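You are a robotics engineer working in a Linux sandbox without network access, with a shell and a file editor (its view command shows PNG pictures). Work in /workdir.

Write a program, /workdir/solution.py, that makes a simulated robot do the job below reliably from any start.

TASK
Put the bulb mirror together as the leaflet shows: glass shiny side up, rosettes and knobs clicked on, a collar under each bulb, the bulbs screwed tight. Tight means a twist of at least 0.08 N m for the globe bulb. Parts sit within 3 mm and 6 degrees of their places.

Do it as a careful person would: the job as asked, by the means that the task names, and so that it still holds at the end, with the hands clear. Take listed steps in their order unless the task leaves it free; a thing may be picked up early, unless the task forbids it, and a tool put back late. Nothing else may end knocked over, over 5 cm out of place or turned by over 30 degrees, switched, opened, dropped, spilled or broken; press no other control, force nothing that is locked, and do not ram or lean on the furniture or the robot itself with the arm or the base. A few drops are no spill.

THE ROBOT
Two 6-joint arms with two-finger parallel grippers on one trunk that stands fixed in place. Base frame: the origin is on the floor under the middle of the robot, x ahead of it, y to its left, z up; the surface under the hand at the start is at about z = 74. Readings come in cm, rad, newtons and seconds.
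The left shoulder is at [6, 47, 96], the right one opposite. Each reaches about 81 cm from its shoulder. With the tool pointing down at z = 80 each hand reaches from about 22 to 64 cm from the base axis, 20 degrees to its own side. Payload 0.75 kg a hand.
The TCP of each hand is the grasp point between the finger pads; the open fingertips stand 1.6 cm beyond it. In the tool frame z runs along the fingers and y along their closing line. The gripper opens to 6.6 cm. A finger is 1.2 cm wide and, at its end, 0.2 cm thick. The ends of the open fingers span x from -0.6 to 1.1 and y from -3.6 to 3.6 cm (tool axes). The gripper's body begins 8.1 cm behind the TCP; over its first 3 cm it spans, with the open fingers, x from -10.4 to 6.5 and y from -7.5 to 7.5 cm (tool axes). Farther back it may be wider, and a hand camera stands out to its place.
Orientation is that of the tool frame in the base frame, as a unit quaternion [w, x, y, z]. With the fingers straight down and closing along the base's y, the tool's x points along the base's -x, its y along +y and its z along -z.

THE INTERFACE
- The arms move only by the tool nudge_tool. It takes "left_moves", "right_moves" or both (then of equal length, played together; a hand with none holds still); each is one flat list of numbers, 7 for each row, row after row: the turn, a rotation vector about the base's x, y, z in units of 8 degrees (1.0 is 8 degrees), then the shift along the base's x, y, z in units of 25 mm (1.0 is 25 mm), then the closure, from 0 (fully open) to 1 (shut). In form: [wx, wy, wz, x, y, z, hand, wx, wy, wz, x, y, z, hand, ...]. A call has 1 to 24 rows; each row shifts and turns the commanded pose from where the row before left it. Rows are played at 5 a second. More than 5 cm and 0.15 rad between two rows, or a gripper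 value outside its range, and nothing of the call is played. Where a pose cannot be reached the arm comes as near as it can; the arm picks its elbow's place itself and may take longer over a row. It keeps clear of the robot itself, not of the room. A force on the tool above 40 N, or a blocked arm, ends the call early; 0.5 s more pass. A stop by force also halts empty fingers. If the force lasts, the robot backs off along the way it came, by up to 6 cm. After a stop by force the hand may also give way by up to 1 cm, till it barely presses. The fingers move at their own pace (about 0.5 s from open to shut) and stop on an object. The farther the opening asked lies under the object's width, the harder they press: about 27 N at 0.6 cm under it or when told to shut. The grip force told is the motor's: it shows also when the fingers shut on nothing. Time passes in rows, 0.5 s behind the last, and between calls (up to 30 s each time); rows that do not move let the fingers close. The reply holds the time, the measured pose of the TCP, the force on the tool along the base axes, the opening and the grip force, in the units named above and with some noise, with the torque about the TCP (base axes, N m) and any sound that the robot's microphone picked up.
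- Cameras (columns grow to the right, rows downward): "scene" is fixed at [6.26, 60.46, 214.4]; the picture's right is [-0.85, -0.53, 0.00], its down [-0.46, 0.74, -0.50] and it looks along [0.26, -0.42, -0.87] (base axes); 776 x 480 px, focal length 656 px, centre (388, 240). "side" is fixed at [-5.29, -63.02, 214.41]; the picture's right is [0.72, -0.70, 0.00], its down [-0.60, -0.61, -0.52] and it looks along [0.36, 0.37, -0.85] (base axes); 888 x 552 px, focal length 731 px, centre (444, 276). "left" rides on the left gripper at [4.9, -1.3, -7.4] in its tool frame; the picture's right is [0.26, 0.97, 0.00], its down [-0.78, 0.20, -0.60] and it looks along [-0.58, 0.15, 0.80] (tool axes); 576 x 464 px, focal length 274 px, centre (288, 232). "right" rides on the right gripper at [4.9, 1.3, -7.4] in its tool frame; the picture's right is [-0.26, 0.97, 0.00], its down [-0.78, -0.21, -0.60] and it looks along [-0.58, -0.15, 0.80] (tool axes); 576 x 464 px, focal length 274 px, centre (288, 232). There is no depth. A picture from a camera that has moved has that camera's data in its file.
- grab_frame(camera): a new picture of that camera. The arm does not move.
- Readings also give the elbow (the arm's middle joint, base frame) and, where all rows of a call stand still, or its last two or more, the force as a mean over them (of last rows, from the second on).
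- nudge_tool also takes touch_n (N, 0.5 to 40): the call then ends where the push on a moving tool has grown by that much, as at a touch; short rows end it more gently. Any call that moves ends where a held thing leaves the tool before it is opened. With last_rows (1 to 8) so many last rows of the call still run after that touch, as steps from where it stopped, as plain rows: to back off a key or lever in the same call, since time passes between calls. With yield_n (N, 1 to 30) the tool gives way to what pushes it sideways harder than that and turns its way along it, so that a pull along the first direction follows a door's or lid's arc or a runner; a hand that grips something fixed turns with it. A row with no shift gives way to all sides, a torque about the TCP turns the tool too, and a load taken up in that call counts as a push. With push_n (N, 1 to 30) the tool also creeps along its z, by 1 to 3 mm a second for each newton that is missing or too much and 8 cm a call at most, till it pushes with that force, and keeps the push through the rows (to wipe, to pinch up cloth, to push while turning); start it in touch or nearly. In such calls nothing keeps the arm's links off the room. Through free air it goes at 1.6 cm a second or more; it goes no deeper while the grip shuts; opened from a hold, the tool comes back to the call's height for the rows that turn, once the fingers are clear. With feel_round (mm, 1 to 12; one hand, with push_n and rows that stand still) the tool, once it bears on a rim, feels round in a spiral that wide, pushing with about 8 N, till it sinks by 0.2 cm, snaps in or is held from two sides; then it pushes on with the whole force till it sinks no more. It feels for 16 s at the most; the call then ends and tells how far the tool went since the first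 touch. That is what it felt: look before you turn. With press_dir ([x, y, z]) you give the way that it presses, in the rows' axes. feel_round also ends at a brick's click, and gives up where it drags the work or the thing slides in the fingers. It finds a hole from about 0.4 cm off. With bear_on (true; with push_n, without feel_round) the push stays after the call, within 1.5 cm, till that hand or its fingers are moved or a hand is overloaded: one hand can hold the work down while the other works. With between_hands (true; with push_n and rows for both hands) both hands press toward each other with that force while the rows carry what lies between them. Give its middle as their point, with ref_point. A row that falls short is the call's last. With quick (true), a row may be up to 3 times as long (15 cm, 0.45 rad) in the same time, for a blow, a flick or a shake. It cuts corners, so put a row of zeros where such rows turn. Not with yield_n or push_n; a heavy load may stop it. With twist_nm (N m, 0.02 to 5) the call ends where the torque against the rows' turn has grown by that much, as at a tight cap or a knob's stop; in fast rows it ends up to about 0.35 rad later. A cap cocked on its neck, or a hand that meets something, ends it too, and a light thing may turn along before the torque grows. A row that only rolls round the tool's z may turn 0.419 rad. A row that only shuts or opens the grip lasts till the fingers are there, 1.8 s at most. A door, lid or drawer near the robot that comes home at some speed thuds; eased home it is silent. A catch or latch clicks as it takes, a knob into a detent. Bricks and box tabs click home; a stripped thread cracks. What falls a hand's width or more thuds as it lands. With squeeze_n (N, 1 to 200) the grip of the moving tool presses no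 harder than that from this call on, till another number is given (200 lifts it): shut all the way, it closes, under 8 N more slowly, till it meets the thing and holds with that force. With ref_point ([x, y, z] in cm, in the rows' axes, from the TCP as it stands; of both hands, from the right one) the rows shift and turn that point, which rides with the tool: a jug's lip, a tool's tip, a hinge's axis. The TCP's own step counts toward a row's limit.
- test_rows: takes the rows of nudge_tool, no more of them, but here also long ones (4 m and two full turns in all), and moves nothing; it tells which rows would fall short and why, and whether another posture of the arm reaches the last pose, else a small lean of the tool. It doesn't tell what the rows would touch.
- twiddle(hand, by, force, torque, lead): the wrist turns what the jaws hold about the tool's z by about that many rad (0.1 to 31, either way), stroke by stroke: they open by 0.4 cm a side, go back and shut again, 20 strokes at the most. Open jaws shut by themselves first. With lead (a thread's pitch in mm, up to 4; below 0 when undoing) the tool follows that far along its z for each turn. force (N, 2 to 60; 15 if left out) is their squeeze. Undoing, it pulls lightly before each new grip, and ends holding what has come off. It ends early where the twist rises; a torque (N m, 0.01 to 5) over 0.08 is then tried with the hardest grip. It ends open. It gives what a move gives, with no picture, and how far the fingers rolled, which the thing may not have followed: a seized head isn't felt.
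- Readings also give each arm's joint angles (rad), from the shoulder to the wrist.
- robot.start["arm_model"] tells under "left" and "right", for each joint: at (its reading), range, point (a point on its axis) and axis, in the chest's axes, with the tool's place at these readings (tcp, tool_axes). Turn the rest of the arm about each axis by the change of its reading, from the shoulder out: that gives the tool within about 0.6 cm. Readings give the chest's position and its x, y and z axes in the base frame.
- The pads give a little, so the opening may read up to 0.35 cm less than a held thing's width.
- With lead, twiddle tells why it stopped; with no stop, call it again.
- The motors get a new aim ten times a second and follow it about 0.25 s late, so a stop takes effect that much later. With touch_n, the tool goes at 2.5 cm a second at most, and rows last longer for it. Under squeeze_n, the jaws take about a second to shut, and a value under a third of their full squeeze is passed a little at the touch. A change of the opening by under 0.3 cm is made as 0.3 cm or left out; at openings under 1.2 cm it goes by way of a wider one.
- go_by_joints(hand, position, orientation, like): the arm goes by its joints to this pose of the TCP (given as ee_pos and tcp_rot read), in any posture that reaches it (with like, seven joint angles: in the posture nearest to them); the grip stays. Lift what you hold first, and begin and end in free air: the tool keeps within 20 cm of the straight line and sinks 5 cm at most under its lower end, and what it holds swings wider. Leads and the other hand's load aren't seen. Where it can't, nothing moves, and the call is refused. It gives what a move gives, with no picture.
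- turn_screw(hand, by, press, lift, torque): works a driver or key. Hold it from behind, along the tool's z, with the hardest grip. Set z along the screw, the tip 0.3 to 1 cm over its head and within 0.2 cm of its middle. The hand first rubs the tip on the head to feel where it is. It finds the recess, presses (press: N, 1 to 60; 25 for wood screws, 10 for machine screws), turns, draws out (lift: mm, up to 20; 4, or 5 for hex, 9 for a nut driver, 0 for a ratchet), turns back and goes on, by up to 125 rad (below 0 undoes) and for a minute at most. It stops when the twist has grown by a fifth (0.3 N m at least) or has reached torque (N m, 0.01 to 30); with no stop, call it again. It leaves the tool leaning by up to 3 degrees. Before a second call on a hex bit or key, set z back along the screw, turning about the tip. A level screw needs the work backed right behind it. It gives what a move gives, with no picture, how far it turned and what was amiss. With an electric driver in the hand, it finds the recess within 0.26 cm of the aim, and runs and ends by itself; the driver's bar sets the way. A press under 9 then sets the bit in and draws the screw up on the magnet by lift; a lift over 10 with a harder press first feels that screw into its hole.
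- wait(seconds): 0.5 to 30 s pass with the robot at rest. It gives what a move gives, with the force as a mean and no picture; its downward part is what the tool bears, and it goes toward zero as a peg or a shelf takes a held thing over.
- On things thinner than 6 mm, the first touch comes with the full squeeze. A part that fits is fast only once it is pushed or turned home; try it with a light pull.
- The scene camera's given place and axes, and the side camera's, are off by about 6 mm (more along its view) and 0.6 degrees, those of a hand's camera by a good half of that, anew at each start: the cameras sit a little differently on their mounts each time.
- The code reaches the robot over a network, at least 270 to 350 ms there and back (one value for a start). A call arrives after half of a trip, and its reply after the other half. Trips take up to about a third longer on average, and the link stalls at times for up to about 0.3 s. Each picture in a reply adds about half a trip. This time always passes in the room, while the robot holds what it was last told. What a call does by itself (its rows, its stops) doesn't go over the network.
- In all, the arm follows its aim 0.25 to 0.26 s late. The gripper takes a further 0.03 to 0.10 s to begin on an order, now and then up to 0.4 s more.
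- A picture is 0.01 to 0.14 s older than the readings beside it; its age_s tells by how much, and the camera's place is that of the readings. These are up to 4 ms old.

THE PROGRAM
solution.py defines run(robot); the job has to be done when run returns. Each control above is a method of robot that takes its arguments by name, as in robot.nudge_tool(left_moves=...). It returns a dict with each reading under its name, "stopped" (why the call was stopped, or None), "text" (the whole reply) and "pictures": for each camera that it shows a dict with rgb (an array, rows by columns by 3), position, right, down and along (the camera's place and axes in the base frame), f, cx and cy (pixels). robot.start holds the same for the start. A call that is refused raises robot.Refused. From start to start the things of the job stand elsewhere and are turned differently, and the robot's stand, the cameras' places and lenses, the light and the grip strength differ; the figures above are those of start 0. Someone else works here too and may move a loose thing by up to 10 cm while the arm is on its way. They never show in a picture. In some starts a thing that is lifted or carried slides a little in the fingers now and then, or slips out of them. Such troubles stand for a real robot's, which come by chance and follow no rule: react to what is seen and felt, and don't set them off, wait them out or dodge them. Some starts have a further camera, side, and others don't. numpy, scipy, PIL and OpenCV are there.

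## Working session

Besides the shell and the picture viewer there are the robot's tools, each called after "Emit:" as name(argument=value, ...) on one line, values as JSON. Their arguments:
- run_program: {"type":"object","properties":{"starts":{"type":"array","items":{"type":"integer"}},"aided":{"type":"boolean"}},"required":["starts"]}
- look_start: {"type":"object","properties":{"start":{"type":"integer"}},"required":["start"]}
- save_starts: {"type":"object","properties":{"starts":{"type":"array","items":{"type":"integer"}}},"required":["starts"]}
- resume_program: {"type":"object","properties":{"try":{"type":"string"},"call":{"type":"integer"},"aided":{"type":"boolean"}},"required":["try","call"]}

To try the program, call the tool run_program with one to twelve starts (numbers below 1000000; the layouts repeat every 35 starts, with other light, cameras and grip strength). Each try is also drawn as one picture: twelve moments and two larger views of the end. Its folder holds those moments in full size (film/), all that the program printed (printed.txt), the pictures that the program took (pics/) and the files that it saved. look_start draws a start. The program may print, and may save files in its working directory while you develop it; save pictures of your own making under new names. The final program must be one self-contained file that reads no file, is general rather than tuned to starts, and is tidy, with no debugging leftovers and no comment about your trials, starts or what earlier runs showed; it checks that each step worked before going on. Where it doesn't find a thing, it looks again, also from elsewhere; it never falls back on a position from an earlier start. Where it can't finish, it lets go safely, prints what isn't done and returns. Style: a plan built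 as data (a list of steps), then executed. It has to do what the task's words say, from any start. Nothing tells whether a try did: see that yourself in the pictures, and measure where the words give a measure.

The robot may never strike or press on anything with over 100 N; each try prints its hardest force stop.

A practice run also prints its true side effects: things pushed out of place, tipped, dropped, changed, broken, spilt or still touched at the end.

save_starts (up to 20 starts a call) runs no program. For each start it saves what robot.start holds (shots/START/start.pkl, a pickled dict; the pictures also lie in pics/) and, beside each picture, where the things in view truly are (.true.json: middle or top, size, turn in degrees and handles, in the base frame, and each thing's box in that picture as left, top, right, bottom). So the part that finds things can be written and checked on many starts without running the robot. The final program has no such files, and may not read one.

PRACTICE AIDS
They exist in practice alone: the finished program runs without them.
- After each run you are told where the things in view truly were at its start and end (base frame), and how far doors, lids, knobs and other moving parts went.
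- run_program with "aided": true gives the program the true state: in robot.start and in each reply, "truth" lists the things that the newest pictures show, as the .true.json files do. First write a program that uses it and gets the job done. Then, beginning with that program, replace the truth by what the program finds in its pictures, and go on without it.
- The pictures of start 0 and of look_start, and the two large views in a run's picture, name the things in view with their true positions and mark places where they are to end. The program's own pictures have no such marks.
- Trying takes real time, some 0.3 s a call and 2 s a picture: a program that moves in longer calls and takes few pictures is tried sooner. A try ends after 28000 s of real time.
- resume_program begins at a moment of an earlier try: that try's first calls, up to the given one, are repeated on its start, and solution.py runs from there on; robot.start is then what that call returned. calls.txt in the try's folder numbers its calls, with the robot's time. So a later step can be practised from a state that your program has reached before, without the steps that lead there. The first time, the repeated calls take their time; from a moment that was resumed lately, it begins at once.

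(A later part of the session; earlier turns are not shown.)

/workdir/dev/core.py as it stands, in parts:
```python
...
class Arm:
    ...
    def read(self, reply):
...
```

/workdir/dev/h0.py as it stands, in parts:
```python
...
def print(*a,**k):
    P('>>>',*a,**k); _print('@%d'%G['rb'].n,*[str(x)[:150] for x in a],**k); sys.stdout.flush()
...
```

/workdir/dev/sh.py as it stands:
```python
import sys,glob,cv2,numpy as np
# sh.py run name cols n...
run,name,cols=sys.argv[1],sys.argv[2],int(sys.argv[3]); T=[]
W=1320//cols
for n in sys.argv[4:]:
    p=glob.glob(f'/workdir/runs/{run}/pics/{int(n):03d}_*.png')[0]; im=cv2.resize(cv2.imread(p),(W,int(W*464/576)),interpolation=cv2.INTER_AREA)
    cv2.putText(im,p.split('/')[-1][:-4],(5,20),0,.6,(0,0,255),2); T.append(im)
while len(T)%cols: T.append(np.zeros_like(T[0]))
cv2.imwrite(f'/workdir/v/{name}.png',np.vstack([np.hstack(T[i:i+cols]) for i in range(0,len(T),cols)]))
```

```bash
cd /workdir; python3 dev/sh.py 058_start888 a 4 499 502 504 518 520 529 535 537 539 548 557 560 562 564 566 568; grep -n "" runs/058_start888/calls.txt | head -3; ls runs/058_start888; cat runs/058_start888/pics/529_right.json
```

```text
1:1 2.9 s go_by_joints
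2:2 4.2 s nudge_tool
3:3 4.5 s grab_frame
calls.txt
film
film.png
pics
printed.txt
solution.py
{"position": [31.74, -29.18, 87.73], "right": [0.9869, 0.15, 0.0591], "down": [0.0203, -0.4791, 0.8775], "along": [0.16, -0.8649, -0.4759], "f": 274.0, "cx": 288.0, "cy": 232.0, "age_s": 0.043}
```

View /workdir/v/a.png

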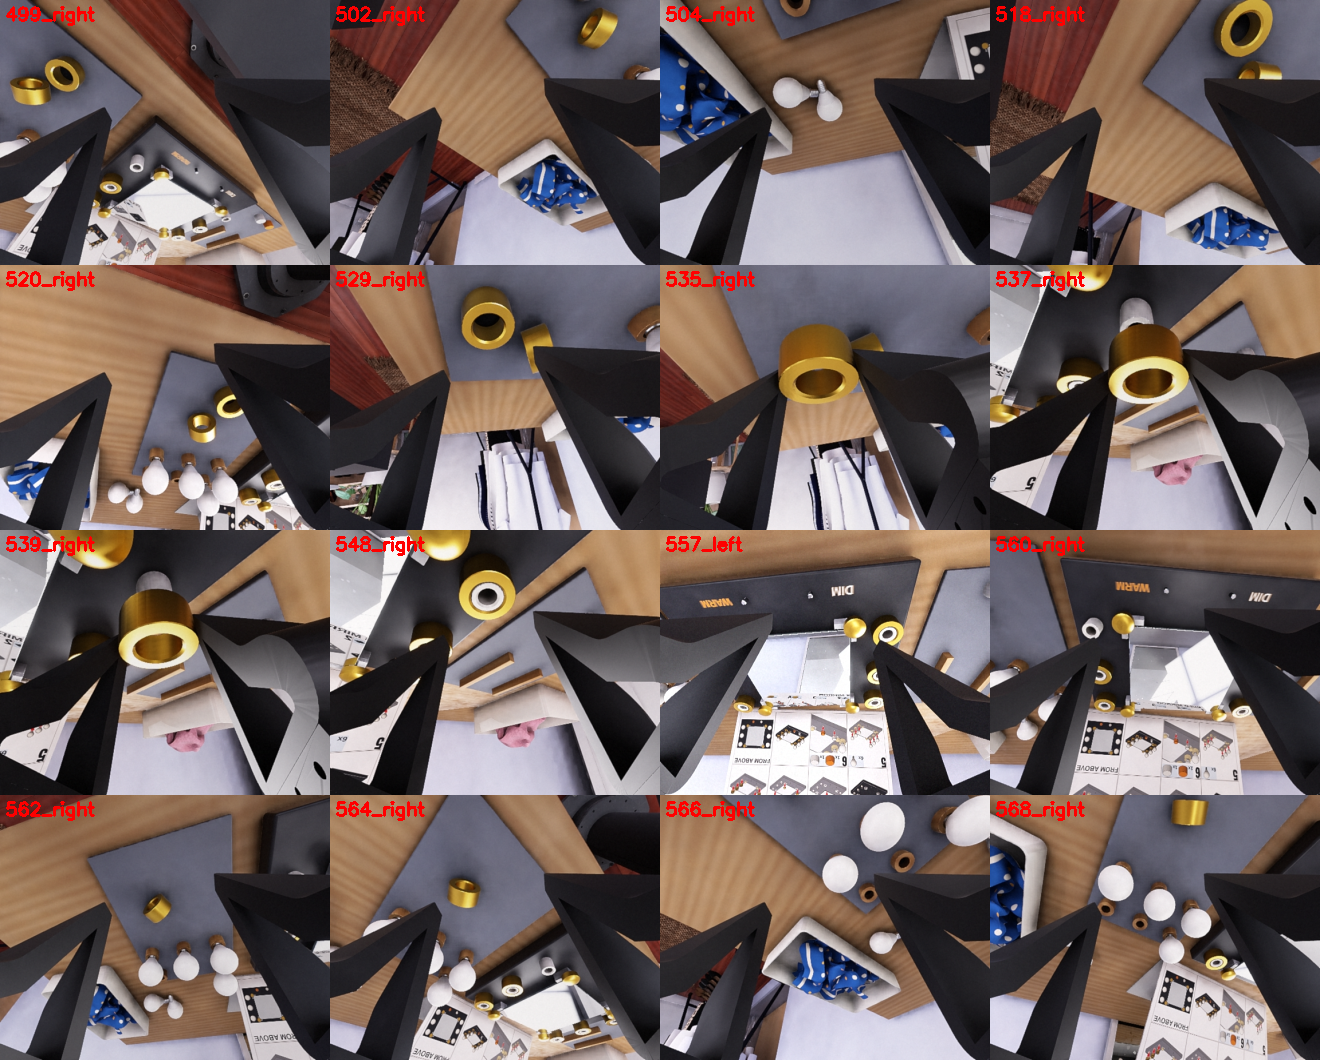

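```bash
cd /workdir; ls runs/058_start888/pics | grep png | awk -F_ '$1>=400 && $1<=500' | tr '\n' ' '; python3 dev/sh.py 058_start888 a 4 $(ls runs/058_start888/pics | grep png | awk -F_ '$1>=440 && $1<=496 {print $1}' | tail -16)
```

```text
400_left.png 402_left.png 404_left.png 413_left.png 416_right.png 424_right.png 426_right.png 428_right.png 437_right.png 439_right.png 446_right.png 457_left.png 460_right.png 462_right.png 465_right.png 467_right.png 469_right.png 471_right.png 473_right.png 475_right.png 478_right.png 482_left.png 484_left.png 487_right.png 489_right.png 492_left.png 494_left.png 496_left.png 499_right.png 
```

View /workdir/v/a.png

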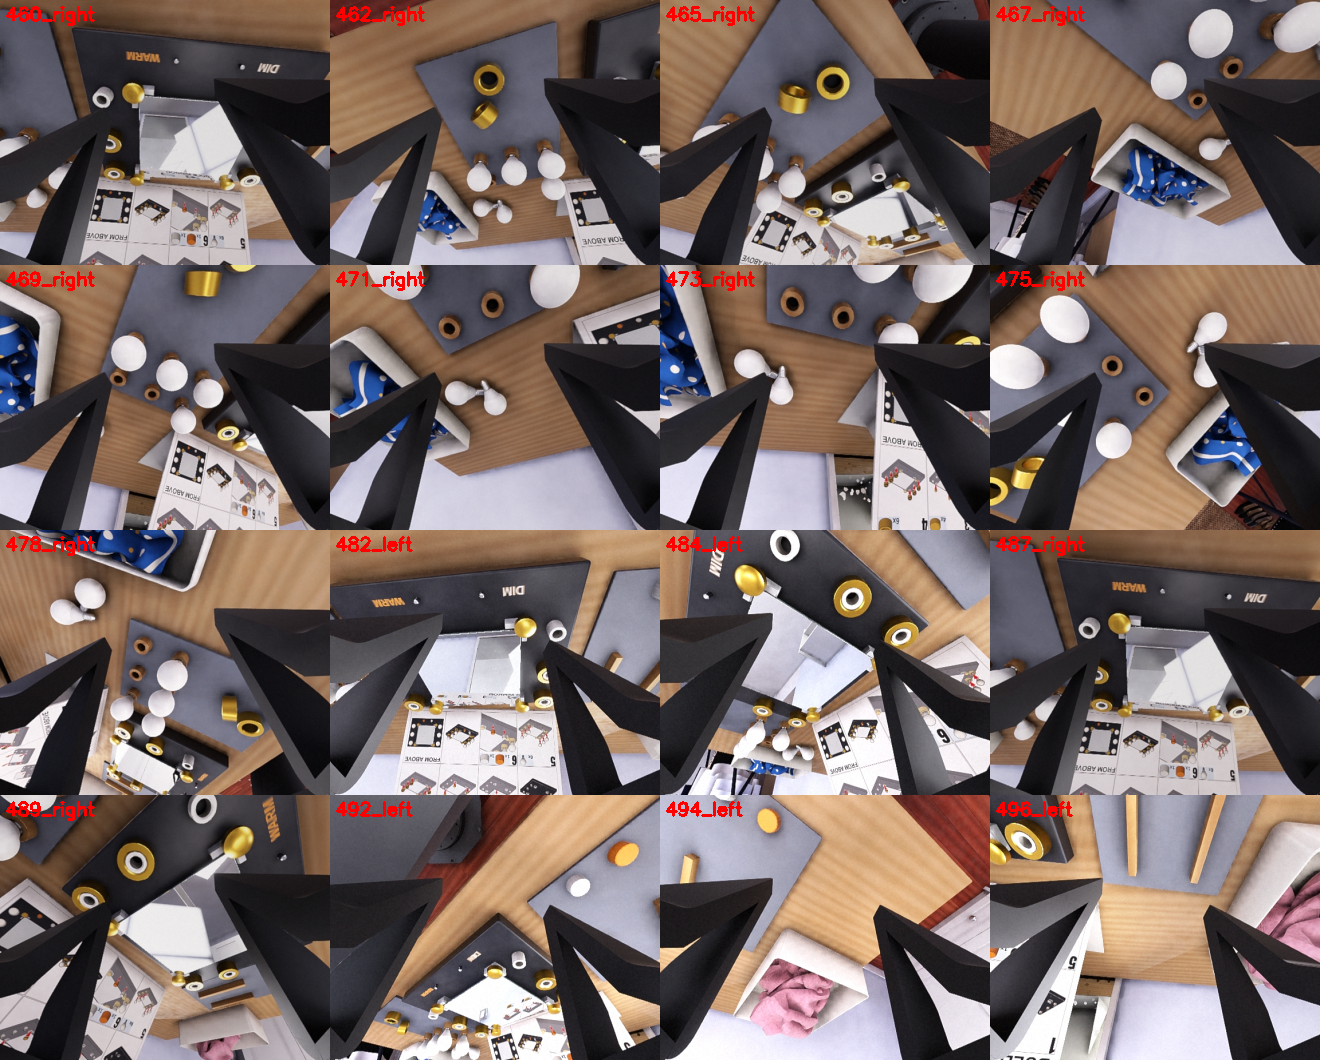

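```bash
cd /workdir; ls runs/058_start888/pics | grep png | awk -F_ '$1>=300 && $1<=460' | tr '\n' ' '; python3 dev/sh.py 058_start888 a 4 $(ls runs/058_start888/pics | grep png | grep right | awk -F_ '$1>=300 && $1<=459 {print $1}' | tail -16); sed -n '405,460p' runs/058_start888/calls.txt | tr '\n' ';'
```

```text
310_left.png 314_right.png 320_right.png 322_right.png 328_right.png 332_left.png 339_left.png 341_left.png 343_left.png 351_left.png 355_right.png 361_right.png 363_right.png 365_right.png 373_right.png 376_right.png 382_right.png 384_right.png 390_right.png 393_left.png 400_left.png 402_left.png 404_left.png 413_left.png 416_right.png 424_right.png 426_right.png 428_right.png 437_right.png 439_right.png 446_right.png 457_left.png 460_right.png 405 774.8 s nudge_tool;406 775.9 s go_by_joints;407 778.9 s nudge_tool;408 783.6 s nudge_tool;409 783.9 s grab_frame;410 789.0 s nudge_tool;411 792.7 s nudge_tool;412 793.0 s grab_frame;413 796.1 s nudge_tool;414 796.4 s grab_frame;415 799.9 s nudge_tool;416 800.2 s grab_frame;417 804.7 s nudge_tool;418 805.1 s grab_frame;419 809.1 s nudge_tool;420 809.5 s grab_frame;421 812.7 s nudge_tool;422 813.1 s grab_frame;423 816.0 s nudge_tool;424 816.3 s grab_frame;425 822.2 s nudge_tool;426 822.5 s grab_frame;427 828.6 s nudge_tool;428 832.0 s nudge_tool;429 832.4 s grab_frame;430 838.4 s nudge_tool;431 842.8 s nudge_tool;432 843.2 s grab_frame;433 846.7 s nudge_tool;434 847.0 s grab_frame;435 851.7 s nudge_tool;436 855.5 s nudge_tool;437 855.9 s grab_frame;438 859.3 s nudge_tool;439 859.6 s grab_frame;440 864.4 s nudge_tool;441 868.0 s nudge_tool;442 868.4 s grab_frame;443 872.7 s nudge_tool;444 873.0 s grab_frame;445 876.0 s nudge_tool;446 876.3 s grab_frame;447 880.3 s nudge_tool;448 883.5 s nudge_tool;449 883.9 s grab_frame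;450 888.3 s nudge_tool;451 888.7 s grab_frame;452 891.7 s nudge_tool;453 892.0 s grab_frame;454 895.7 s nudge_tool;455 898.9 s nudge_tool;456 899.2 s grab_frame;457 902.8 s nudge_tool;458 903.1 s grab_frame;459 907.2 s nudge_tool;460 907.5 s grab_frame;
```

View /workdir/v/a.png

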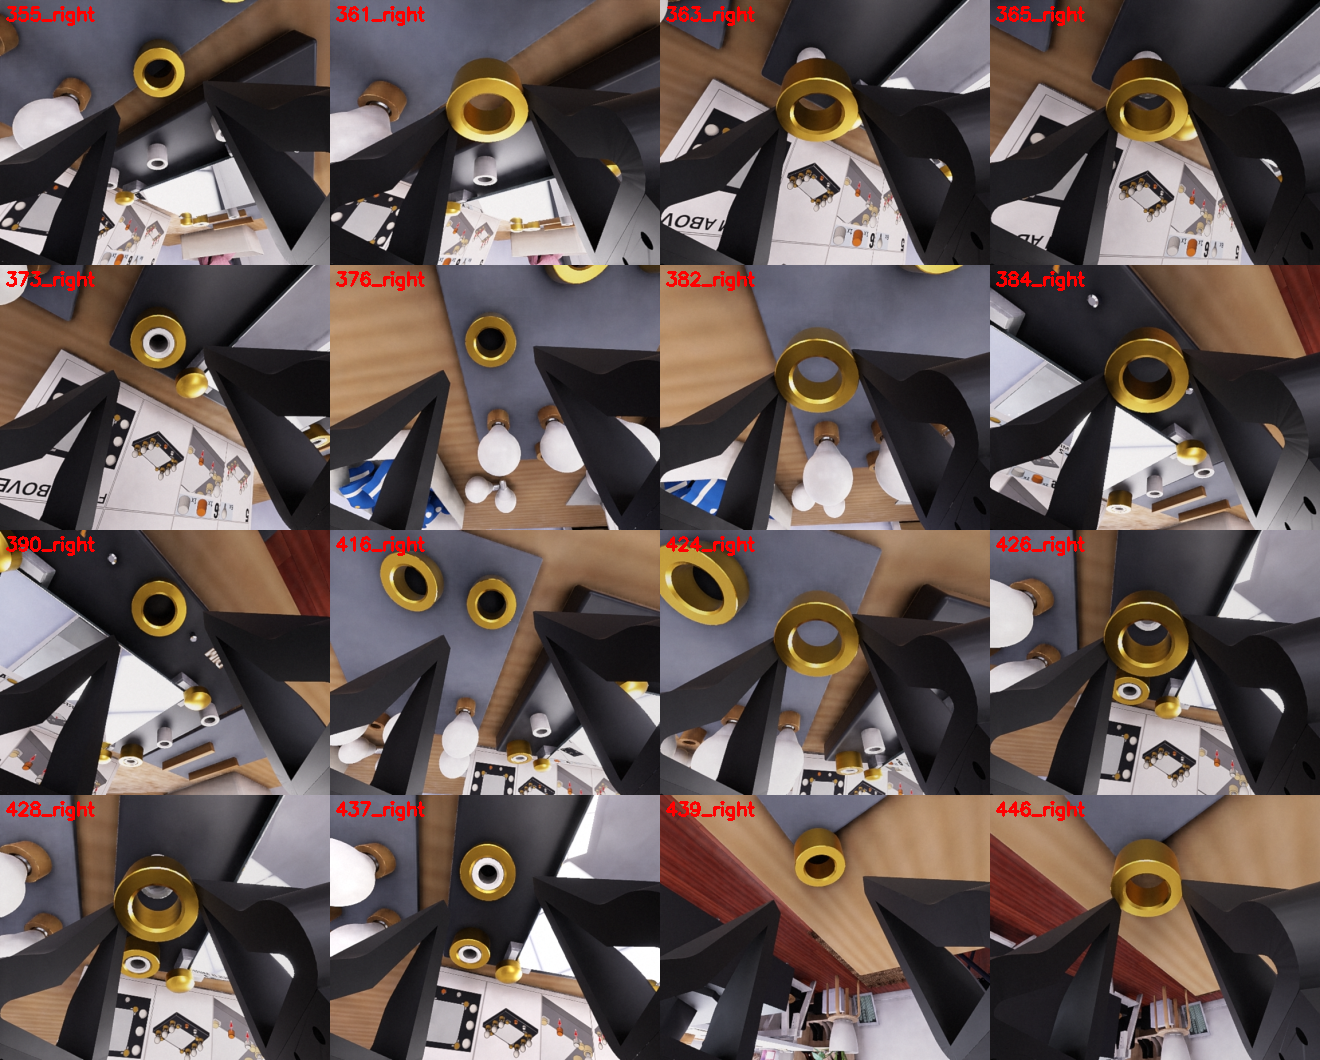

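```bash
cd /workdir; python3 - <<'E'
import glob,json
pics=sorted(p for p in glob.glob('runs/058_start888/pics/*.png') if not p.split('/')[-1].startswith('000'))
calls=[l.split() for l in open('runs/058_start888/calls.txt')]
g=[c for c in calls if c[-1]=='grab_frame']
print(len(pics),len(g),len(calls))
print([p.split('/')[-1] for p in pics[:12]], g[:12])
for n in (439,446,460):
    print(n,open(glob.glob(f'runs/058_start888/pics/{n}_*.json')[0]).read())
E
ls runs/058_start888/film; cat dev/h0.py; cat dev/cfg.json
```

```text
316 316 916
['003_left.png', '006_left.png', '009_right.png', '012_right.png', '013_scene.png', '017_left.png', '019_left.png', '022_left.png', '024_left.png', '027_left.png', '031_left.png', '035_right.png'] [['3', '4.5', 's', 'grab_frame'], ['5', '6.3', 's', 'grab_frame'], ['8', '10.5', 's', 'grab_frame'], ['10', '12.3', 's', 'grab_frame'], ['11', '13.0', 's', 'grab_frame'], ['14', '21.2', 's', 'grab_frame'], ['16', '24.1', 's', 'grab_frame'], ['18', '28.0', 's', 'grab_frame'], ['20', '30.9', 's', 'grab_frame'], ['22', '34.6', 's', 'grab_frame'], ['25', '42.5', 's', 'grab_frame'], ['28', '52.6', 's', 'grab_frame']]
439 {"position": [35.42, -43.27, 89.34], "right": [0.854, -0.5105, -0.1006], "down": [-0.2837, -0.6189, 0.7325], "along": [-0.4362, -0.597, -0.6733], "f": 274.0, "cx": 288.0, "cy": 232.0, "age_s": 0.024}
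446 {"position": [33.87, -43.86, 85.99], "right": [0.8533, -0.5211, -0.0187], "down": [-0.3592, -0.6134, 0.7033], "along": [-0.378, -0.5935, -0.7106], "f": 274.0, "cx": 288.0, "cy": 232.0, "age_s": 0.032}
460 {"position": [28.05, -13.17, 100.87], "right": [-0.1501, 0.9886, -0.0053], "down": [0.8065, 0.1255, 0.5779], "along": [0.572, 0.0825, -0.8161], "f": 274.0, "cx": 288.0, "cy": 232.0, "age_s": 0.052}
00_0s.png
01_48s.png
02_105s.png
03_190s.png
04_300s.png
05_460s.png
06_719s.png
07_888s.png
08_1103s.png
09_1360s.png
10_1676s.png
11_1982s.png
# development harness: logging, checkpoints
import os, traceback, json, glob
START=int(os.getcwd().split('start')[-1].split('_')[0]) if 'start' in os.getcwd() else -1
CFG=json.load(open('/workdir/dev/cfg.json'))
KINDS={k.name:k for k in (BULB,COLLAR,ROSETTE,WHITE_KNOB,ORANGE_KNOB,STAND)}
pp=lambda P: None if P is None else (P.p,P.R)
up=lambda t: None if t is None else Pose(*t)
def state_of(job):
    T=job.table
    return dict(state=job.eyes.state.copy(),spread=job.eyes.spread.copy(),floor=None if T.floor is None else T.floor.astype(np.float32),loose=[(p.kind.name,pp(p.pose),p.match) for p in T.loose],
      placed={ALL_SLOTS.index(s):z for s,z in T.placed.items()},fast=[ALL_SLOTS.index(s) for s in T.fast],glass=pp(T.loose_glass),seated=T.glass_seated,rack=pp(T.rack),arms=[(a.command,a.bias,a.closure,a.astray,a.joints,a.width,a.load and (a.load.kind.name,pp(a.load.pose))) for a in job.arms])
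def restore(job,S):
    T=job.table; job.first_place=Eyes.frame_at(S["state"]).p; job.eyes.state=S['state']; job.eyes.spread=S['spread']; T.floor=S['floor']; T.loose=[Part(KINDS[n],up(p),m) for n,p,m in S['loose']]
    T.placed={ALL_SLOTS[i]:z for i,z in S['placed'].items()}; T.fast={ALL_SLOTS[i] for i in S.get('fast',[])}; T.loose_glass=up(S['glass']); T.rack=up(S['rack']); T.glass_seated=S.get('seated',bool(S['placed']))
    for a,(c,b,cl,ast,q,w,l) in zip(job.arms,S['arms']):
        a.command,a.bias,a.closure,a.astray,a.joints,a.width=c,b,cl,ast,q,w; a.errors=job.eyes.state[job.eyes.slots[a.name]]; a.load=l and Part(KINDS[l[0]],up(l[1]))
DF=open('detail.txt','w') if START>=0 else sys.stdout
def P(*a,**k): _print(*a,**k,file=DF); DF.flush()
_print=print
def print(*a,**k):
    P('>>>',*a,**k); _print('@%d'%G['rb'].n,*[str(x)[:150] for x in a],**k); sys.stdout.flush()
class Rec:
    def __init__(s,robot,start=None,n=0):
        s.r=robot; s.Refused=robot.Refused; s.start=start or robot.start; s.n=n; s.t=0; s.f=open('log.pkl','wb'); s.truth=None
        pickle.dump({k:({c:dict(p) for c,p in v.items()} if k=='pictures' else v) for k,v in s.start.items()},open('start.pkl','wb'))
    def __getattr__(s,n):
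        def f(**k):
            r=getattr(s.r,n)(**k); s.n+=1; s.t=r.get('t',s.t); s.truth=r.get('truth',s.truth); s.last=r
            if 'left_moves' in k: G['F']=G.get('F',[])[-12:]+[r['left_ft_force']]
            pickle.dump((s.n,n,k,{a:b for a,b in r.items() if a!='pictures'}),s.f); s.f.flush()
            if r.get('heard','snap')!='snap' or 'out of reach' in r['text']: print('!!',r.get('heard',''),[l[58:130] for l in r['text'].split('\n') if 'out of reach' in l] or '')
            return r
        return f
def hook(cls,name,after=None,before=None):
    old=getattr(cls,name) if cls else globals()[name]
    def new(*a,**k):
        if before: before(*a,**k)
        r=old(*a,**k)
        if after: after(r,*a,**k)
        return r
    setattr(cls,name,new) if cls else globals().__setitem__(name,new)
G={}
def lean_in(held): return np.arctan2(-held.axis[0],-held.axis[2])/DEG
def near_truth(part):
    T=[t for t in (G['rb'].truth or []) if part.kind.name in t['name'] and 'frame' not in t['name'] and (part.kind is not BULB or 'globe' in t['name'])]
    c=part.pose((0,0,part.kind.height/2)); F=[t for t in (G['rb'].truth or []) if 'frame' in t['name']]
    if not T or not F: return ''
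    c=c-[*(G['job'].eyes.frame.p[:2]-F[0]['centre'][:2]),0]; t=min(T,key=lambda t:norm(t['centre']-c))
    return ' truth%s t%d'%(np.round((c-t['centre'])*10).astype(int),t['tilt']) if norm(c-t['centre'])<3 else ''
def saw(v,eyes,arm,*a):
    j=G['job']; S=state_of(j); S['floor']=None; S['spread']=S['spread'].astype(np.float32)
    pickle.dump(dict(n=G['rb'].n,tag=G.get('tag'),arm=arm.name,jpg=cv2.imencode('.png',v.rgb)[1],f=v.f,centre=v.centre,pose=pp(v.pose),tool=pp(v.tool),reg=v.registered,S=S,truth=G['rb'].truth),G['vf']); G['vf'].flush()
    G['regs']=G.get('regs','')+'-+'[v.registered]
def desc(p): return '%s%s m%.2f'%(np.round(p.centre,1),'' if p.axis[2]>.999 else ' t%.0f a%.0f'%(angle_between(p.axis,UP)/DEG,heading(p.axis)/DEG),p.match)
def install():
    hook(Eyes,'look',saw)
    hook(Fitter,'next_hop',lambda h,*a: P('  hop',h and '%s %s lean %.0f tw %.0f open %.1f -> %s cost %.1f%s'%(h.arm.name,desc(h.part),np.arctan2(-h.grip.pose.R[2,0],-h.grip.pose.R[2,2])/DEG,np.arcsin(h.grip.pose.R[2,1])/DEG,h.grip.opening,'goal' if h.site.slot is h.goal else np.round(h.site.pose.p,1),h.cost,' roll a%.0f'%(heading(h.site.pose.R[:,2])/DEG) if h.rolling else ''),'@%d'%G['rb'].n))
    hook(Fitter,'roll',lambda r,j,h: P('  ROLLED',desc(j.table.loose[-1]),'@%d'%G['rb'].n))
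    hook(None,'plan_strokes',lambda h,*a: P('  strokes',h and (h[0].name,round(np.arctan2(-h[1].pose.R[2,0],-h[1].pose.R[2,2])/DEG),h[2][[0,-1]]/DEG)))
    hook(None,'plan_glass',lambda h,*a: P('  glassplan',h))
    hook(None,'fit_glass',lambda r,*a: P('  glass',(G['job'].eyes.frame.inverse()@r[0]).p,turn_of((G['job'].eyes.frame.inverse()@r[0]).R)/DEG,'%.2f'%r[1],[(t['centre'],t['yaw'],t['tilt']) for t in (G['rb'].truth or []) if 'glass' in t['name'] or 'frame' in t['name']] or ''))
    hook(Fitter,'find_again',lambda r,j,v,p: P('   again',np.round((r.centre-p.centre)*10,1),'%.0f'%(angle_between(r.axis,p.axis)/DEG),near_truth(r)))
    hook(None,'fit_load',lambda r,v,l,g: P('   load %.2f'%r.match,r.centre,'lean %.0f y %.0f'%(lean_in(r),np.arcsin(r.axis[1])/DEG),'reg' if v.registered else '',near_truth(r.seen_from(v.tool))))
    def at_slot(tag):
        def f(r,a,*x,**k):
            if G.get('in'): P(' %s%s'%(tag,np.round(((G['job'].eyes.frame.inverse()@a.pose)(a.load.pose.p)-(*G['in'].at,G['in'].home))*10).astype(int)),(str(G['rb'].last['stopped'])[29:60] if tag=='F' else ''),end='')
        return f
    hook(Arm,'creep',at_slot('c')); hook(Arm,'lean_on',at_slot('L')); hook(Arm,'dip',at_slot('d')); hook(Arm,'hover',at_slot('h')); hook(Fitter,'sits_in',lambda r,*a: r or print('sits_in no'))
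    def inned(r,j,a,slot,*x):
        G['in']=None; P(' F',G['rb'].last[a.name+'_ft_force'][2],a.heard)
        if not r: print('set_in',slot.kind.name,r,a.heard)
    hook(Fitter,'press_home',lambda r,j,s: P('  pressed',s.kind.name,[round(x[2]) for x in G['F'][-12:]]))
    hook(Fitter,'set_in',inned,lambda j,a,slot,*x: (G.update({'in':slot}),P('   in',end='')))
    hook(Hands,'map_table',lambda r,j: P('  found',{k:[round(p.match,2) for p in j.table.loose if p.kind.name==k] for k in KINDS}))
    hook(Hands,'search',lambda r,j,k,*a: P('  search',k.name,[desc(p) for p in j.table.loose if p.kind is k]))
    hook(Hands,'look_closer',lambda r,j,p: P('  closer',p.kind.name,desc(p),'->',desc(j.table.loose[-1]) if j.table.loose and j.table.loose[-1].kind is p.kind and norm(j.table.loose[-1].centre-p.centre)<3 else None))
    def fitted(r,views,guess,*a,**k):
        if sys._getframe(2).f_code.co_name=='find_again': P('   m%.2f'%r.match,end='')
        if sys._getframe(2).f_code.co_name=='offset_in': P('   at %s m%.2f'%(guess.kind.name,r.match),np.round((r.centre-guess.centre)*10,1),''.join('-+'[v.registered] for v in views))
    hook(None,'fit_part',fitted)
    def gripped(r,a,w,sq=None):
        if G.get('tag','').startswith('screw') and w>1: P(' %.2f'%G.get('tw',0),end='')
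    hook(Arm,'grip',gripped,lambda a,*x: G.update(tw=a.twist))
    def snap(tag):
        def f(*x):
            a,w,sq=(list(x[tag=='after':])+[None])[:3]; h=G['job'].hop
            if (sq==15 and h.grip.moving>2.4 or h and h.rolling and sys._getframe(2).f_code.co_name in ('roll','let_go')) and G['C'].get('snap'):
                v=G['job'].eyes.grab(a.name); cv2.imwrite('snap_%d_%s.png'%(G['rb'].n,tag),v.rgb[:,:,::-1])
                P('   snap',tag,G['rb'].n,'w%.2f'%a.width,'tool',a.pose.inverse()(h.part.centre),'z',a.pose.R[:,2],'y',a.pose.R[:,1],'q',a.joints,'F',G['rb'].last.get(a.name+'_ft_force'),near_truth(h.part))
        return f
    hook(Arm,'grip',snap('after'),snap('before'))
    def phase(tag,a):
        h=G['job'].hop; v=G['job'].eyes.grab(a.name); cv2.imwrite('roll_%d_%s.png'%(G['rb'].n,tag),v.rgb[:,:,::-1])
        T=[t for t in (G['rb'].truth or []) if 'globe' in t['name'] and t['tilt']>30]; t=min(T,key=lambda t:norm(t['centre']-h.part.centre),default=None)
        P('   PHASE',tag,G['rb'].n,'w%.2f'%a.width,t and (t['centre'],t['yaw'],t['tilt']),'tool',t and a.pose.inverse()(np.array(t['centre'])))
    def roll_move(r,a,*x,**k):
        h=G['job'].hop; who=sys._getframe(2).f_code.co_name
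        if h and h.rolling and who in ('roll',) and G.get('rolling'): phase('moved_'+who,a)
    def roll_grip(r,a,*x):
        h=G['job'].hop; who=sys._getframe(2).f_code.co_name
        if h and h.rolling and who in ('roll',) and G.get('rolling'): phase('grip_'+who,a)
    def rounded(r,j,h):
        if h.rolling and r: P('   cage',h.grip.pose.inverse()(BULB.middle),'z',h.arm.pose.R[:,2],'y',h.arm.pose.R[:,1]); phase('round',h.arm)
    hook(Arm,'move',roll_move); hook(Arm,'creep',roll_move); hook(Arm,'grip',roll_grip); hook(Fitter,'reach_round',rounded)
    hook(Fitter,'roll',lambda *a: G.update(rolling=False),lambda *a: G.update(rolling=True,rolled=True))
    def picked(r,j,h):
        if r and G.get('rolled') and h.part.axis[2]<.6 and G['C'].get('stop'): raise Stop()
    hook(Fitter,'pick',picked)
    if G['C'].get('old'):
        def old_way(self, arm, pose, opening, ground):
            slanted = unit(UP - pose.R[:, 2])
            costs = efforts(arm, stacked([pose.shifted(slanted * out) for out in (0, 1, 2, 3.5, 5, 7)]), ground, opening)
            return slanted if costs[1:].max() <= costs[0] + 1 else UP
        Fitter.way_in=old_way; new_go=Fitter.let_go; Fitter.let_go=lambda j,a,o,speed=8: new_go(j,a,o)
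    hook(Fitter,'way_in',lambda r,j,a,p,*x: abs(p.R[2,1])>.12 and P('   way',r,'y %.2f z %.2f'%(r@p.R[:,1],r@p.R[:,2])))
    def engage(j,a,*x):
        h=j.hop
        if G['C'].get('engage') and sys._getframe(2).f_code.co_name=='put' and h.part.kind is BULB and h.site.slot and h.site.slot is not h.goal:
            p=a.load.pose.p; P0=a.pose; n=int(G['C']['engage']//8)+1
            with suppress(Trouble):
                a.move(*[pose_with(p,P0(p)-UP*.2,rot_z(-G['C']['engage']*DEG*k/n)@P0.R) for k in range(1,n+1)],speed=5,loaded=True); P('  ENGAGED',G['C']['engage'])
    pass
    hook(Fitter,'lift',lambda r,j,a: (G['rb'].n-G['l0']>2) and print('lift',r,G['rb'].n-G['l0'],'calls'),lambda *a: G.update(l0=G['rb'].n))
class Stop(BaseException): pass
def run(robot):
    global TRIES
    C={**CFG.get('*',{}),**CFG.get(str(START),{})}; G['C']=C; first=0; TRIES=C.get('tries',TRIES); plan=build_plan(); index={id(s):i for i,s in enumerate(plan)}
    if 'at' in C:
        d='/workdir/runs/'+C['at'][0]; n=C['at'][1]; f=open(d+'/looks.pkl','rb')
        while (L:=pickle.load(f))['n']!=n: pass
        S=L['S']; S['spread']=S['spread'].astype(float); S['floor']=pickle.load(open(sorted(glob.glob(d+'/cp*.pkl'),key=os.path.getmtime)[-1],'rb'))[1]['floor']
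        rb=Rec(robot,pickle.load(open(d+'/start.pkl','rb')),n); job=Assembler(rb); restore(job,S)
        G.update(rb=rb,job=job,vf=open('looks.pkl','wb')); install(); return experiment(job)
    if 'resume' in C:
        d='/workdir/runs/'+C['resume'][0]; first=C['resume'][1]; n,S=pickle.load(open(f'{d}/cp{first}.pkl','rb')); rb=Rec(robot,pickle.load(open(d+'/start.pkl','rb')),n)
        job=Assembler(rb); restore(job,S)
    else: rb=Rec(robot); job=Assembler(rb)
    G.update(rb=rb,job=job,vf=open('looks.pkl','wb')); install()
    plan=[s for i,s in enumerate(plan) if i not in C.get('skip',[]) and i<=C.get('last',99) and (i>=first or s.done and s.is_done(job))]
    def before(step,job):
        i=index[id(step)]; P('  regs',G.get('regs'),'cpu %.0f'%(time.process_time()-G.get('t0',0))); G.update({'tag':step.name,'in':None,'regs':'','t0':time.process_time()})
        if not os.path.exists(f'cp{i}.pkl'): pickle.dump((rb.n,state_of(job)),open(f'cp{i}.pkl','wb'))
        P(f'#{i} call {rb.n} t {rb.t:.0f} {step.name}')
    hook(Step,'carry_out',None,before)
    try:
        execute(job,plan); pickle.dump((rb.n,state_of(job)),open('cp%d.pkl'%(C.get('last',98)+1),'wb')); P('#end call',rb.n)
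        with suppress(Trouble,robot.Refused): job.stand_clear()
    except Stop: print('far bulb picked')
    except Exception: _print(traceback.format_exc()[-900:])
    print('left',[index[id(s)] for s in plan if not s.is_done(job)],'cpu %.0f'%time.process_time())
{"*": {"tries": 3, "skip": [4, 5, 6, 7, 8, 9, 10, 11, 12, 13, 14, 15, 16, 17, 18, 19, 20, 22, 24, 26, 28, 30, 32], "last": 32, "stop": 1}}
```

```bash
cd /workdir/dev; cat src/g_hands.py; grep -n "def recover" -A40 src/i_glass.py
```

```text
# ---------------------------------------------------------------- moving about and looking

PARK = np.array([25, 55, 105])
SURE, UNSURE = .78, .77
CALIBRATION_LOOKS = [(-10, 2, 102, 0, 0, 0), (-10, 4, 92, 0, -10, 0), (-10, 10, 92, -50, 10, 0),
                     (-6, 16, 90, -70, 20, 0), (8, 12, 90, -30, 10, -90), (-12, -2, 88, -30, 15, 80)]
LEFT_LOOKS = [(-9, 32, 24, -10, 0, 0), (-9, 30, 22, -70, 0, 0), (5, 32, 32, 0, 0, 0), (5, 30, 28, -60, 0, 0),
              (-10, 38, 26, 40, 0, 0)]
RIGHT_LOOKS = [(-8, -33, 26, 0, 0, 0), (-8, -31, 24, 60, 0, 0), (6, -44, 28, -35, 0, 0), (6, -33, 28, 45, 0, 0),
               (20, -36, 28, -10, 5, 0), (20, -33, 28, 30, 10, 0), (16, -36, 26, 15, 30, 130), (10, -42, 27, 0, 20, -120)]
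FRAME_LOOKS = [(-5, 6, 28, -20, 0, 0), (4, 8, 26, -70, 5, 0), (-5, -6, 28, 20, 0, 0), (4, -8, 26, 70, 5, 0)]
RIM_LOOKS = [(-17, 20, 26, -60, 0, 0), (-5, 50, 30, 20, 0, 0), (20, 32, 30, -10, 10, 0),
             (-17, -20, 26, 60, 0, 0), (-8, -52, 30, -30, 0, 0), (26, -40, 28, 0, 20, 0)]


class Hands:
    """Both arms, with what they know of the table."""

    def __init__(self, robot):
        self.robot = robot
        self.arms = self.left, self.right = Arm(robot, "left"), Arm(robot, "right")
        self.eyes = Eyes(robot, {arm.name: arm for arm in self.arms})
        self.table = Table(self.eyes)
        self.first_place = None

    def travel(self, arm, q, speed=26.0):
        if q is None:
            raise Trouble(f"the {arm.name} arm cannot get there")
        if arm.astray and arm.pose.p[2] > 84:
            arm.jump(arm.joints)
        load = arm.load.solids if arm.load else []
        arm.follow(plan_way(arm, q, self.table.ground(), load)[1:], speed)

    def park(self, arm):
        place = PARK * (1, arm.side, 1)
        if norm(arm.pose.p - place) > 5:
            self.travel(arm, arm.solve(Pose(place, tool_axes(0))))

    def go(self, arm, q):
        """Takes one arm through free air to a posture, with the other one out of the way."""
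        self.park(self.left if arm is self.right else self.right)
        self.travel(arm, q)

    def look(self, arm):
        return self.eyes.look(arm, lambda view: self.table.landmarks(view, [arm.load.seen_from(view.tool)] if arm.load else []))

    def look_round(self, looks):
        """Pictures of places (u, v) of the frame's axes, each from a distance, an azimuth, a lean and a roll."""
        views = []
        for u, v, distance, *angles in looks:
            arm = self.left if v > 0 else self.right
            q = plan_look(arm, self.table.ground(), self.eyes.frame((u, v, 75.5)), distance, *np.array(angles) * DEG)
            if q is not None:
                arm.closure = arm.closure if arm.load else 0
                self.go(arm, q)
                views.append(self.look(arm))
        return views

    def calibrate_cameras(self):
        for arm in self.arms:
            for azimuth in (0, 25, -20):
                arm.jump(arm.solve(Pose((48, 56 * arm.side, 108), tool_axes(azimuth * DEG * arm.side, 55 * DEG))))
                views = []
                for width in (3.4, OPENING):
                    arm.grip(width)
                    views.append((self.eyes.grab(arm.name), arm.width))
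                if self.eyes.calibrate_mount(arm, views):
                    break

    def calibrate_arms(self):
        """Finds the frame, then learns each arm's errors from pictures of it."""
        for place in find_frame(self.eyes.grab("scene")):
            self.eyes.guess_frame(place)
            self.table.assume_floor()
            if self.look_from(self.left, *CALIBRATION_LOOKS[0]).registered:
                break
        for arm in self.arms:
            views = [self.look_from(arm, *look) for look in CALIBRATION_LOOKS[arm is self.left:]]
            if sum(view.registered for view in views) < 3:
                raise Trouble(f"the {arm.name} hand does not see the frame")
        self.first_place = self.eyes.frame.p

    def check_frame(self):
        """Looks at the frame, unless it has been seen since it was last touched."""
        arm = min(self.arms, key=lambda arm: arm.pose.p[2])
        for look in FRAME_LOOKS:
            if self.eyes.in_doubt and look[1] * arm.side > 0:
                self.look_round([look])
        if self.eyes.in_doubt:
            self.follow_frame()

    def follow_frame(self):
        """Finds the frame again, in case it has been moved."""
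        self.eyes.doubt_frame(.7)
        if any(view.registered for view in self.look_round(FRAME_LOOKS[::2])):
            return
        for arm in self.arms:
            self.park(arm)
        for place in [*find_frame(self.eyes.grab("scene")), self.eyes.state[:3].copy()]:
            self.eyes.guess_frame(place)
            if sum(view.registered for view in self.look_round(FRAME_LOOKS)) > 1:
                return
        raise Trouble("the frame cannot be found")

    def look_from(self, arm, u, v, z, azimuth, lean, roll):
        """A picture with the tool at a place over the frame, or as near to it as the arm comes with ease."""
        place = self.eyes.frame((u, v * arm.side, z))
        R = tool_axes(azimuth * DEG * arm.side, lean * DEG, -roll * DEG * arm.side)
        inward = unit((arm.shoulder - place) * (1, 1, 0))
        postures = (arm.solve(Pose(place + inward * back, R)) for back in range(40))
        self.go(arm, next((q for q in postures if q is not None and q[2] > .6), None))
        return self.look(arm)

    def map_table(self):
        """Finds the glass and the loose parts, and maps what stays put. Bulbs are in the way, so all are looked for now."""
        left, right = self.look_round(LEFT_LOOKS), self.look_round(RIGHT_LOOKS)
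        frame, table = self.eyes.frame, self.table
        self.spot_glass(left)
        table.loose = self.spot(left, (ROSETTE, WHITE_KNOB, ORANGE_KNOB), 1) + self.spot(right, (COLLAR, BULB, STAND), -1)
        table.floor = map_floor(left + right, frame, table.solids())
        table.loose = [table.at_rest(part) for part in table.loose]
        if len(self.sure_parts(BULB)) < len(BULB_SLOTS):
            self.search(BULB)
            table.floor = map_floor(left + right, frame, table.solids())

    def spot_glass(self, views):
        middle = self.eyes.frame.p[:2]
        guesses = find_glass(views, middle + (-22, 10), middle + (34, 58), GLASS_RACK_Z + GLASS_THICK)
        pose, share = fit_glass(views, guesses, (.4, .4, .15, .003, .003, .03))
        self.table.loose_glass = pose if share > .5 else None
        if share > .5 and self.table.rack is None:
            self.table.rack = Pose(pose.p * (1, 1, 0), pose.R)

    def spot(self, views, kinds, side):
        """The loose parts of these kinds in pictures of one side of the table (1 or -1), or of all of it (0)."""
        frame, mounted = self.eyes.frame, self.table.mounted()
        covers = [solid for part in mounted for solid in part.solids]
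        views = [view.without(covers + [frame(solid) for solid in SOCKET_SOLIDS + sum(SEAT_SOLIDS, [])], 1) for view in views]
        low, high = frame.p[:2] + (-26, 17 if side > 0 else -62), frame.p[:2] + (35, -17 if side < 0 else 58)
        parts = [part for kind in kinds for part in find_parts(views, kind, frame, low, high)]
        loose = distinct(mounted + [part for part in parts if part.match > .5 and part.kind is not STAND])
        return [part for part in parts if part in loose or part.kind is STAND]

    def look_near(self, point):
        """Two pictures of a point from close by."""
        u, v, _ = self.eyes.frame.inverse()(point)
        bearing = heading(point - (self.left if v > 0 else self.right).shoulder) / DEG
        return self.look_round([(u, v, 20, bearing + turn, 0, 0) for turn in (-35, 35)])

    def look_closer(self, part):
        """Replaces a part of which the pictures left a doubt by what near ones show, if they show it."""
        table, views = self.table, self.look_near(part.centre)
        table.loose.remove(part)
        seen = settle_on(views, part.kind, part.centre, self.eyes.frame, part.axis)
        if seen.match > .55:
            table.loose.append(table.at_rest(Part(seen.kind, seen.pose, max(seen.match, SURE))))

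    def search(self, kind, hints=()):
        """Looks again for the parts of a kind, ever more widely, till all that are still needed are found.

        If some are lacking even then, it looks closely where they were last seen and at the poses in hints.
        """
        table, views = self.table, []
        hints = [*hints, *(part.pose for part in table.loose if part.kind is kind)]
        side = -1 if kind in (COLLAR, BULB) else 1
        near, far = (LEFT_LOOKS, RIGHT_LOOKS)[::side]

        def all_found():
            return len(self.sure_parts(kind)) >= len(table.missing(kind))

        for looks, region in ((near, side), (FRAME_LOOKS, 0), (RIM_LOOKS + far, 0)):
            views += self.look_round(looks)
            others = [part for part in table.loose if part.kind is not kind]
            found = distinct(self.spot(views, [kind], region)
                             + [part for part in others if (kind, part.kind) != (BULB, STAND)])
            table.loose = others + [table.at_rest(part) for part in found if part.kind is kind]
            if all_found():
                return
        for guess in (Part(kind, pose, 0) for pose in hints):
            known = [part for part in table.loose + table.mounted() if part.kind is kind]
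            if not all_found() and guess in distinct(known + [guess]):
                table.loose.append(guess)
                self.look_closer(guess)

    def sure_parts(self, kind):
        """The loose parts of a kind, no more than are needed; while some are lacking, doubtful ones get a closer look."""
        needed = len(self.table.missing(kind))
        while True:
            parts = distinct([part for part in self.table.loose if part.kind is kind])[:needed]
            doubtful = [part for part in parts if part.match < SURE]
            if not doubtful:
                return parts
            self.look_closer(doubtful[0])
63:    def recover(self, slot):
64-        """After a trouble: frees the hands, then looks again for the frame and for what has been lost."""
65-        put_aside = self.free_hands()
66-        if self.first_place is None:
67-            return
68-        self.follow_frame()
69-        if slot and slot not in self.table.placed and not put_aside:
70-            hop = self.hop
71-            self.search(slot.kind, [hop.part.pose, hop.site.pose] if hop and hop.goal is slot else [])
72-
73-    def stand_clear(self):
74-        self.free_hands()
75-        for arm in self.arms:
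76-            self.park(arm)
77-
78-    def free_hands(self):
79-        """A glass that is still held is first lowered onto what is under it."""
80-        arm = self.left
81-        if self.table.rack is not None and self.table.glass is None and arm.closure == 1 and .1 < arm.width < 1.5:
82-            arm.grip(0, 7)
83-            arm.move(arm.pose.shifted(UP * (WALL_Z + 1.5 - arm.pose(TIP)[2])), speed=3, loaded=True)
84-        return super().free_hands()
85-
86-    def locate_glass(self):
87-        """Sees just where the glass lies, and looks for it on its rack and on the frame if it has gone."""
88-        table, views = self.table, self.look_round(LEFT_LOOKS[2:4])
89-        pose, share = fit_glass(views, [table.glass], (.3, .3, .05, .003, .003, .02)) if table.glass else (None, 0)
90-        table.loose_glass = pose if share > .5 else None
91-        if table.glass is None:
92-            self.spot_glass(views + self.look_round(LEFT_LOOKS[:2] + RIM_LOOKS[:3]))
93-        if table.glass is None:
94-            views, middle = self.look_round(FRAME_LOOKS), self.eyes.frame(GLASS_HOME.p)[:2]
95-            pose, share = fit_glass(views, find_glass(views, middle - 19, middle + 19, WALL_Z + .3), (.4, .4, .4, .03, .03, .03))
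96-            table.loose_glass = pose if share > .5 else None
97-        if table.glass is None:
98-            raise Trouble("the glass is not to be seen")
99-
100-    def lay_glass(self):
101-        arm, table = self.left, self.table
102-        self.locate_glass()
103-        if table.has_glass_on_frame():
```

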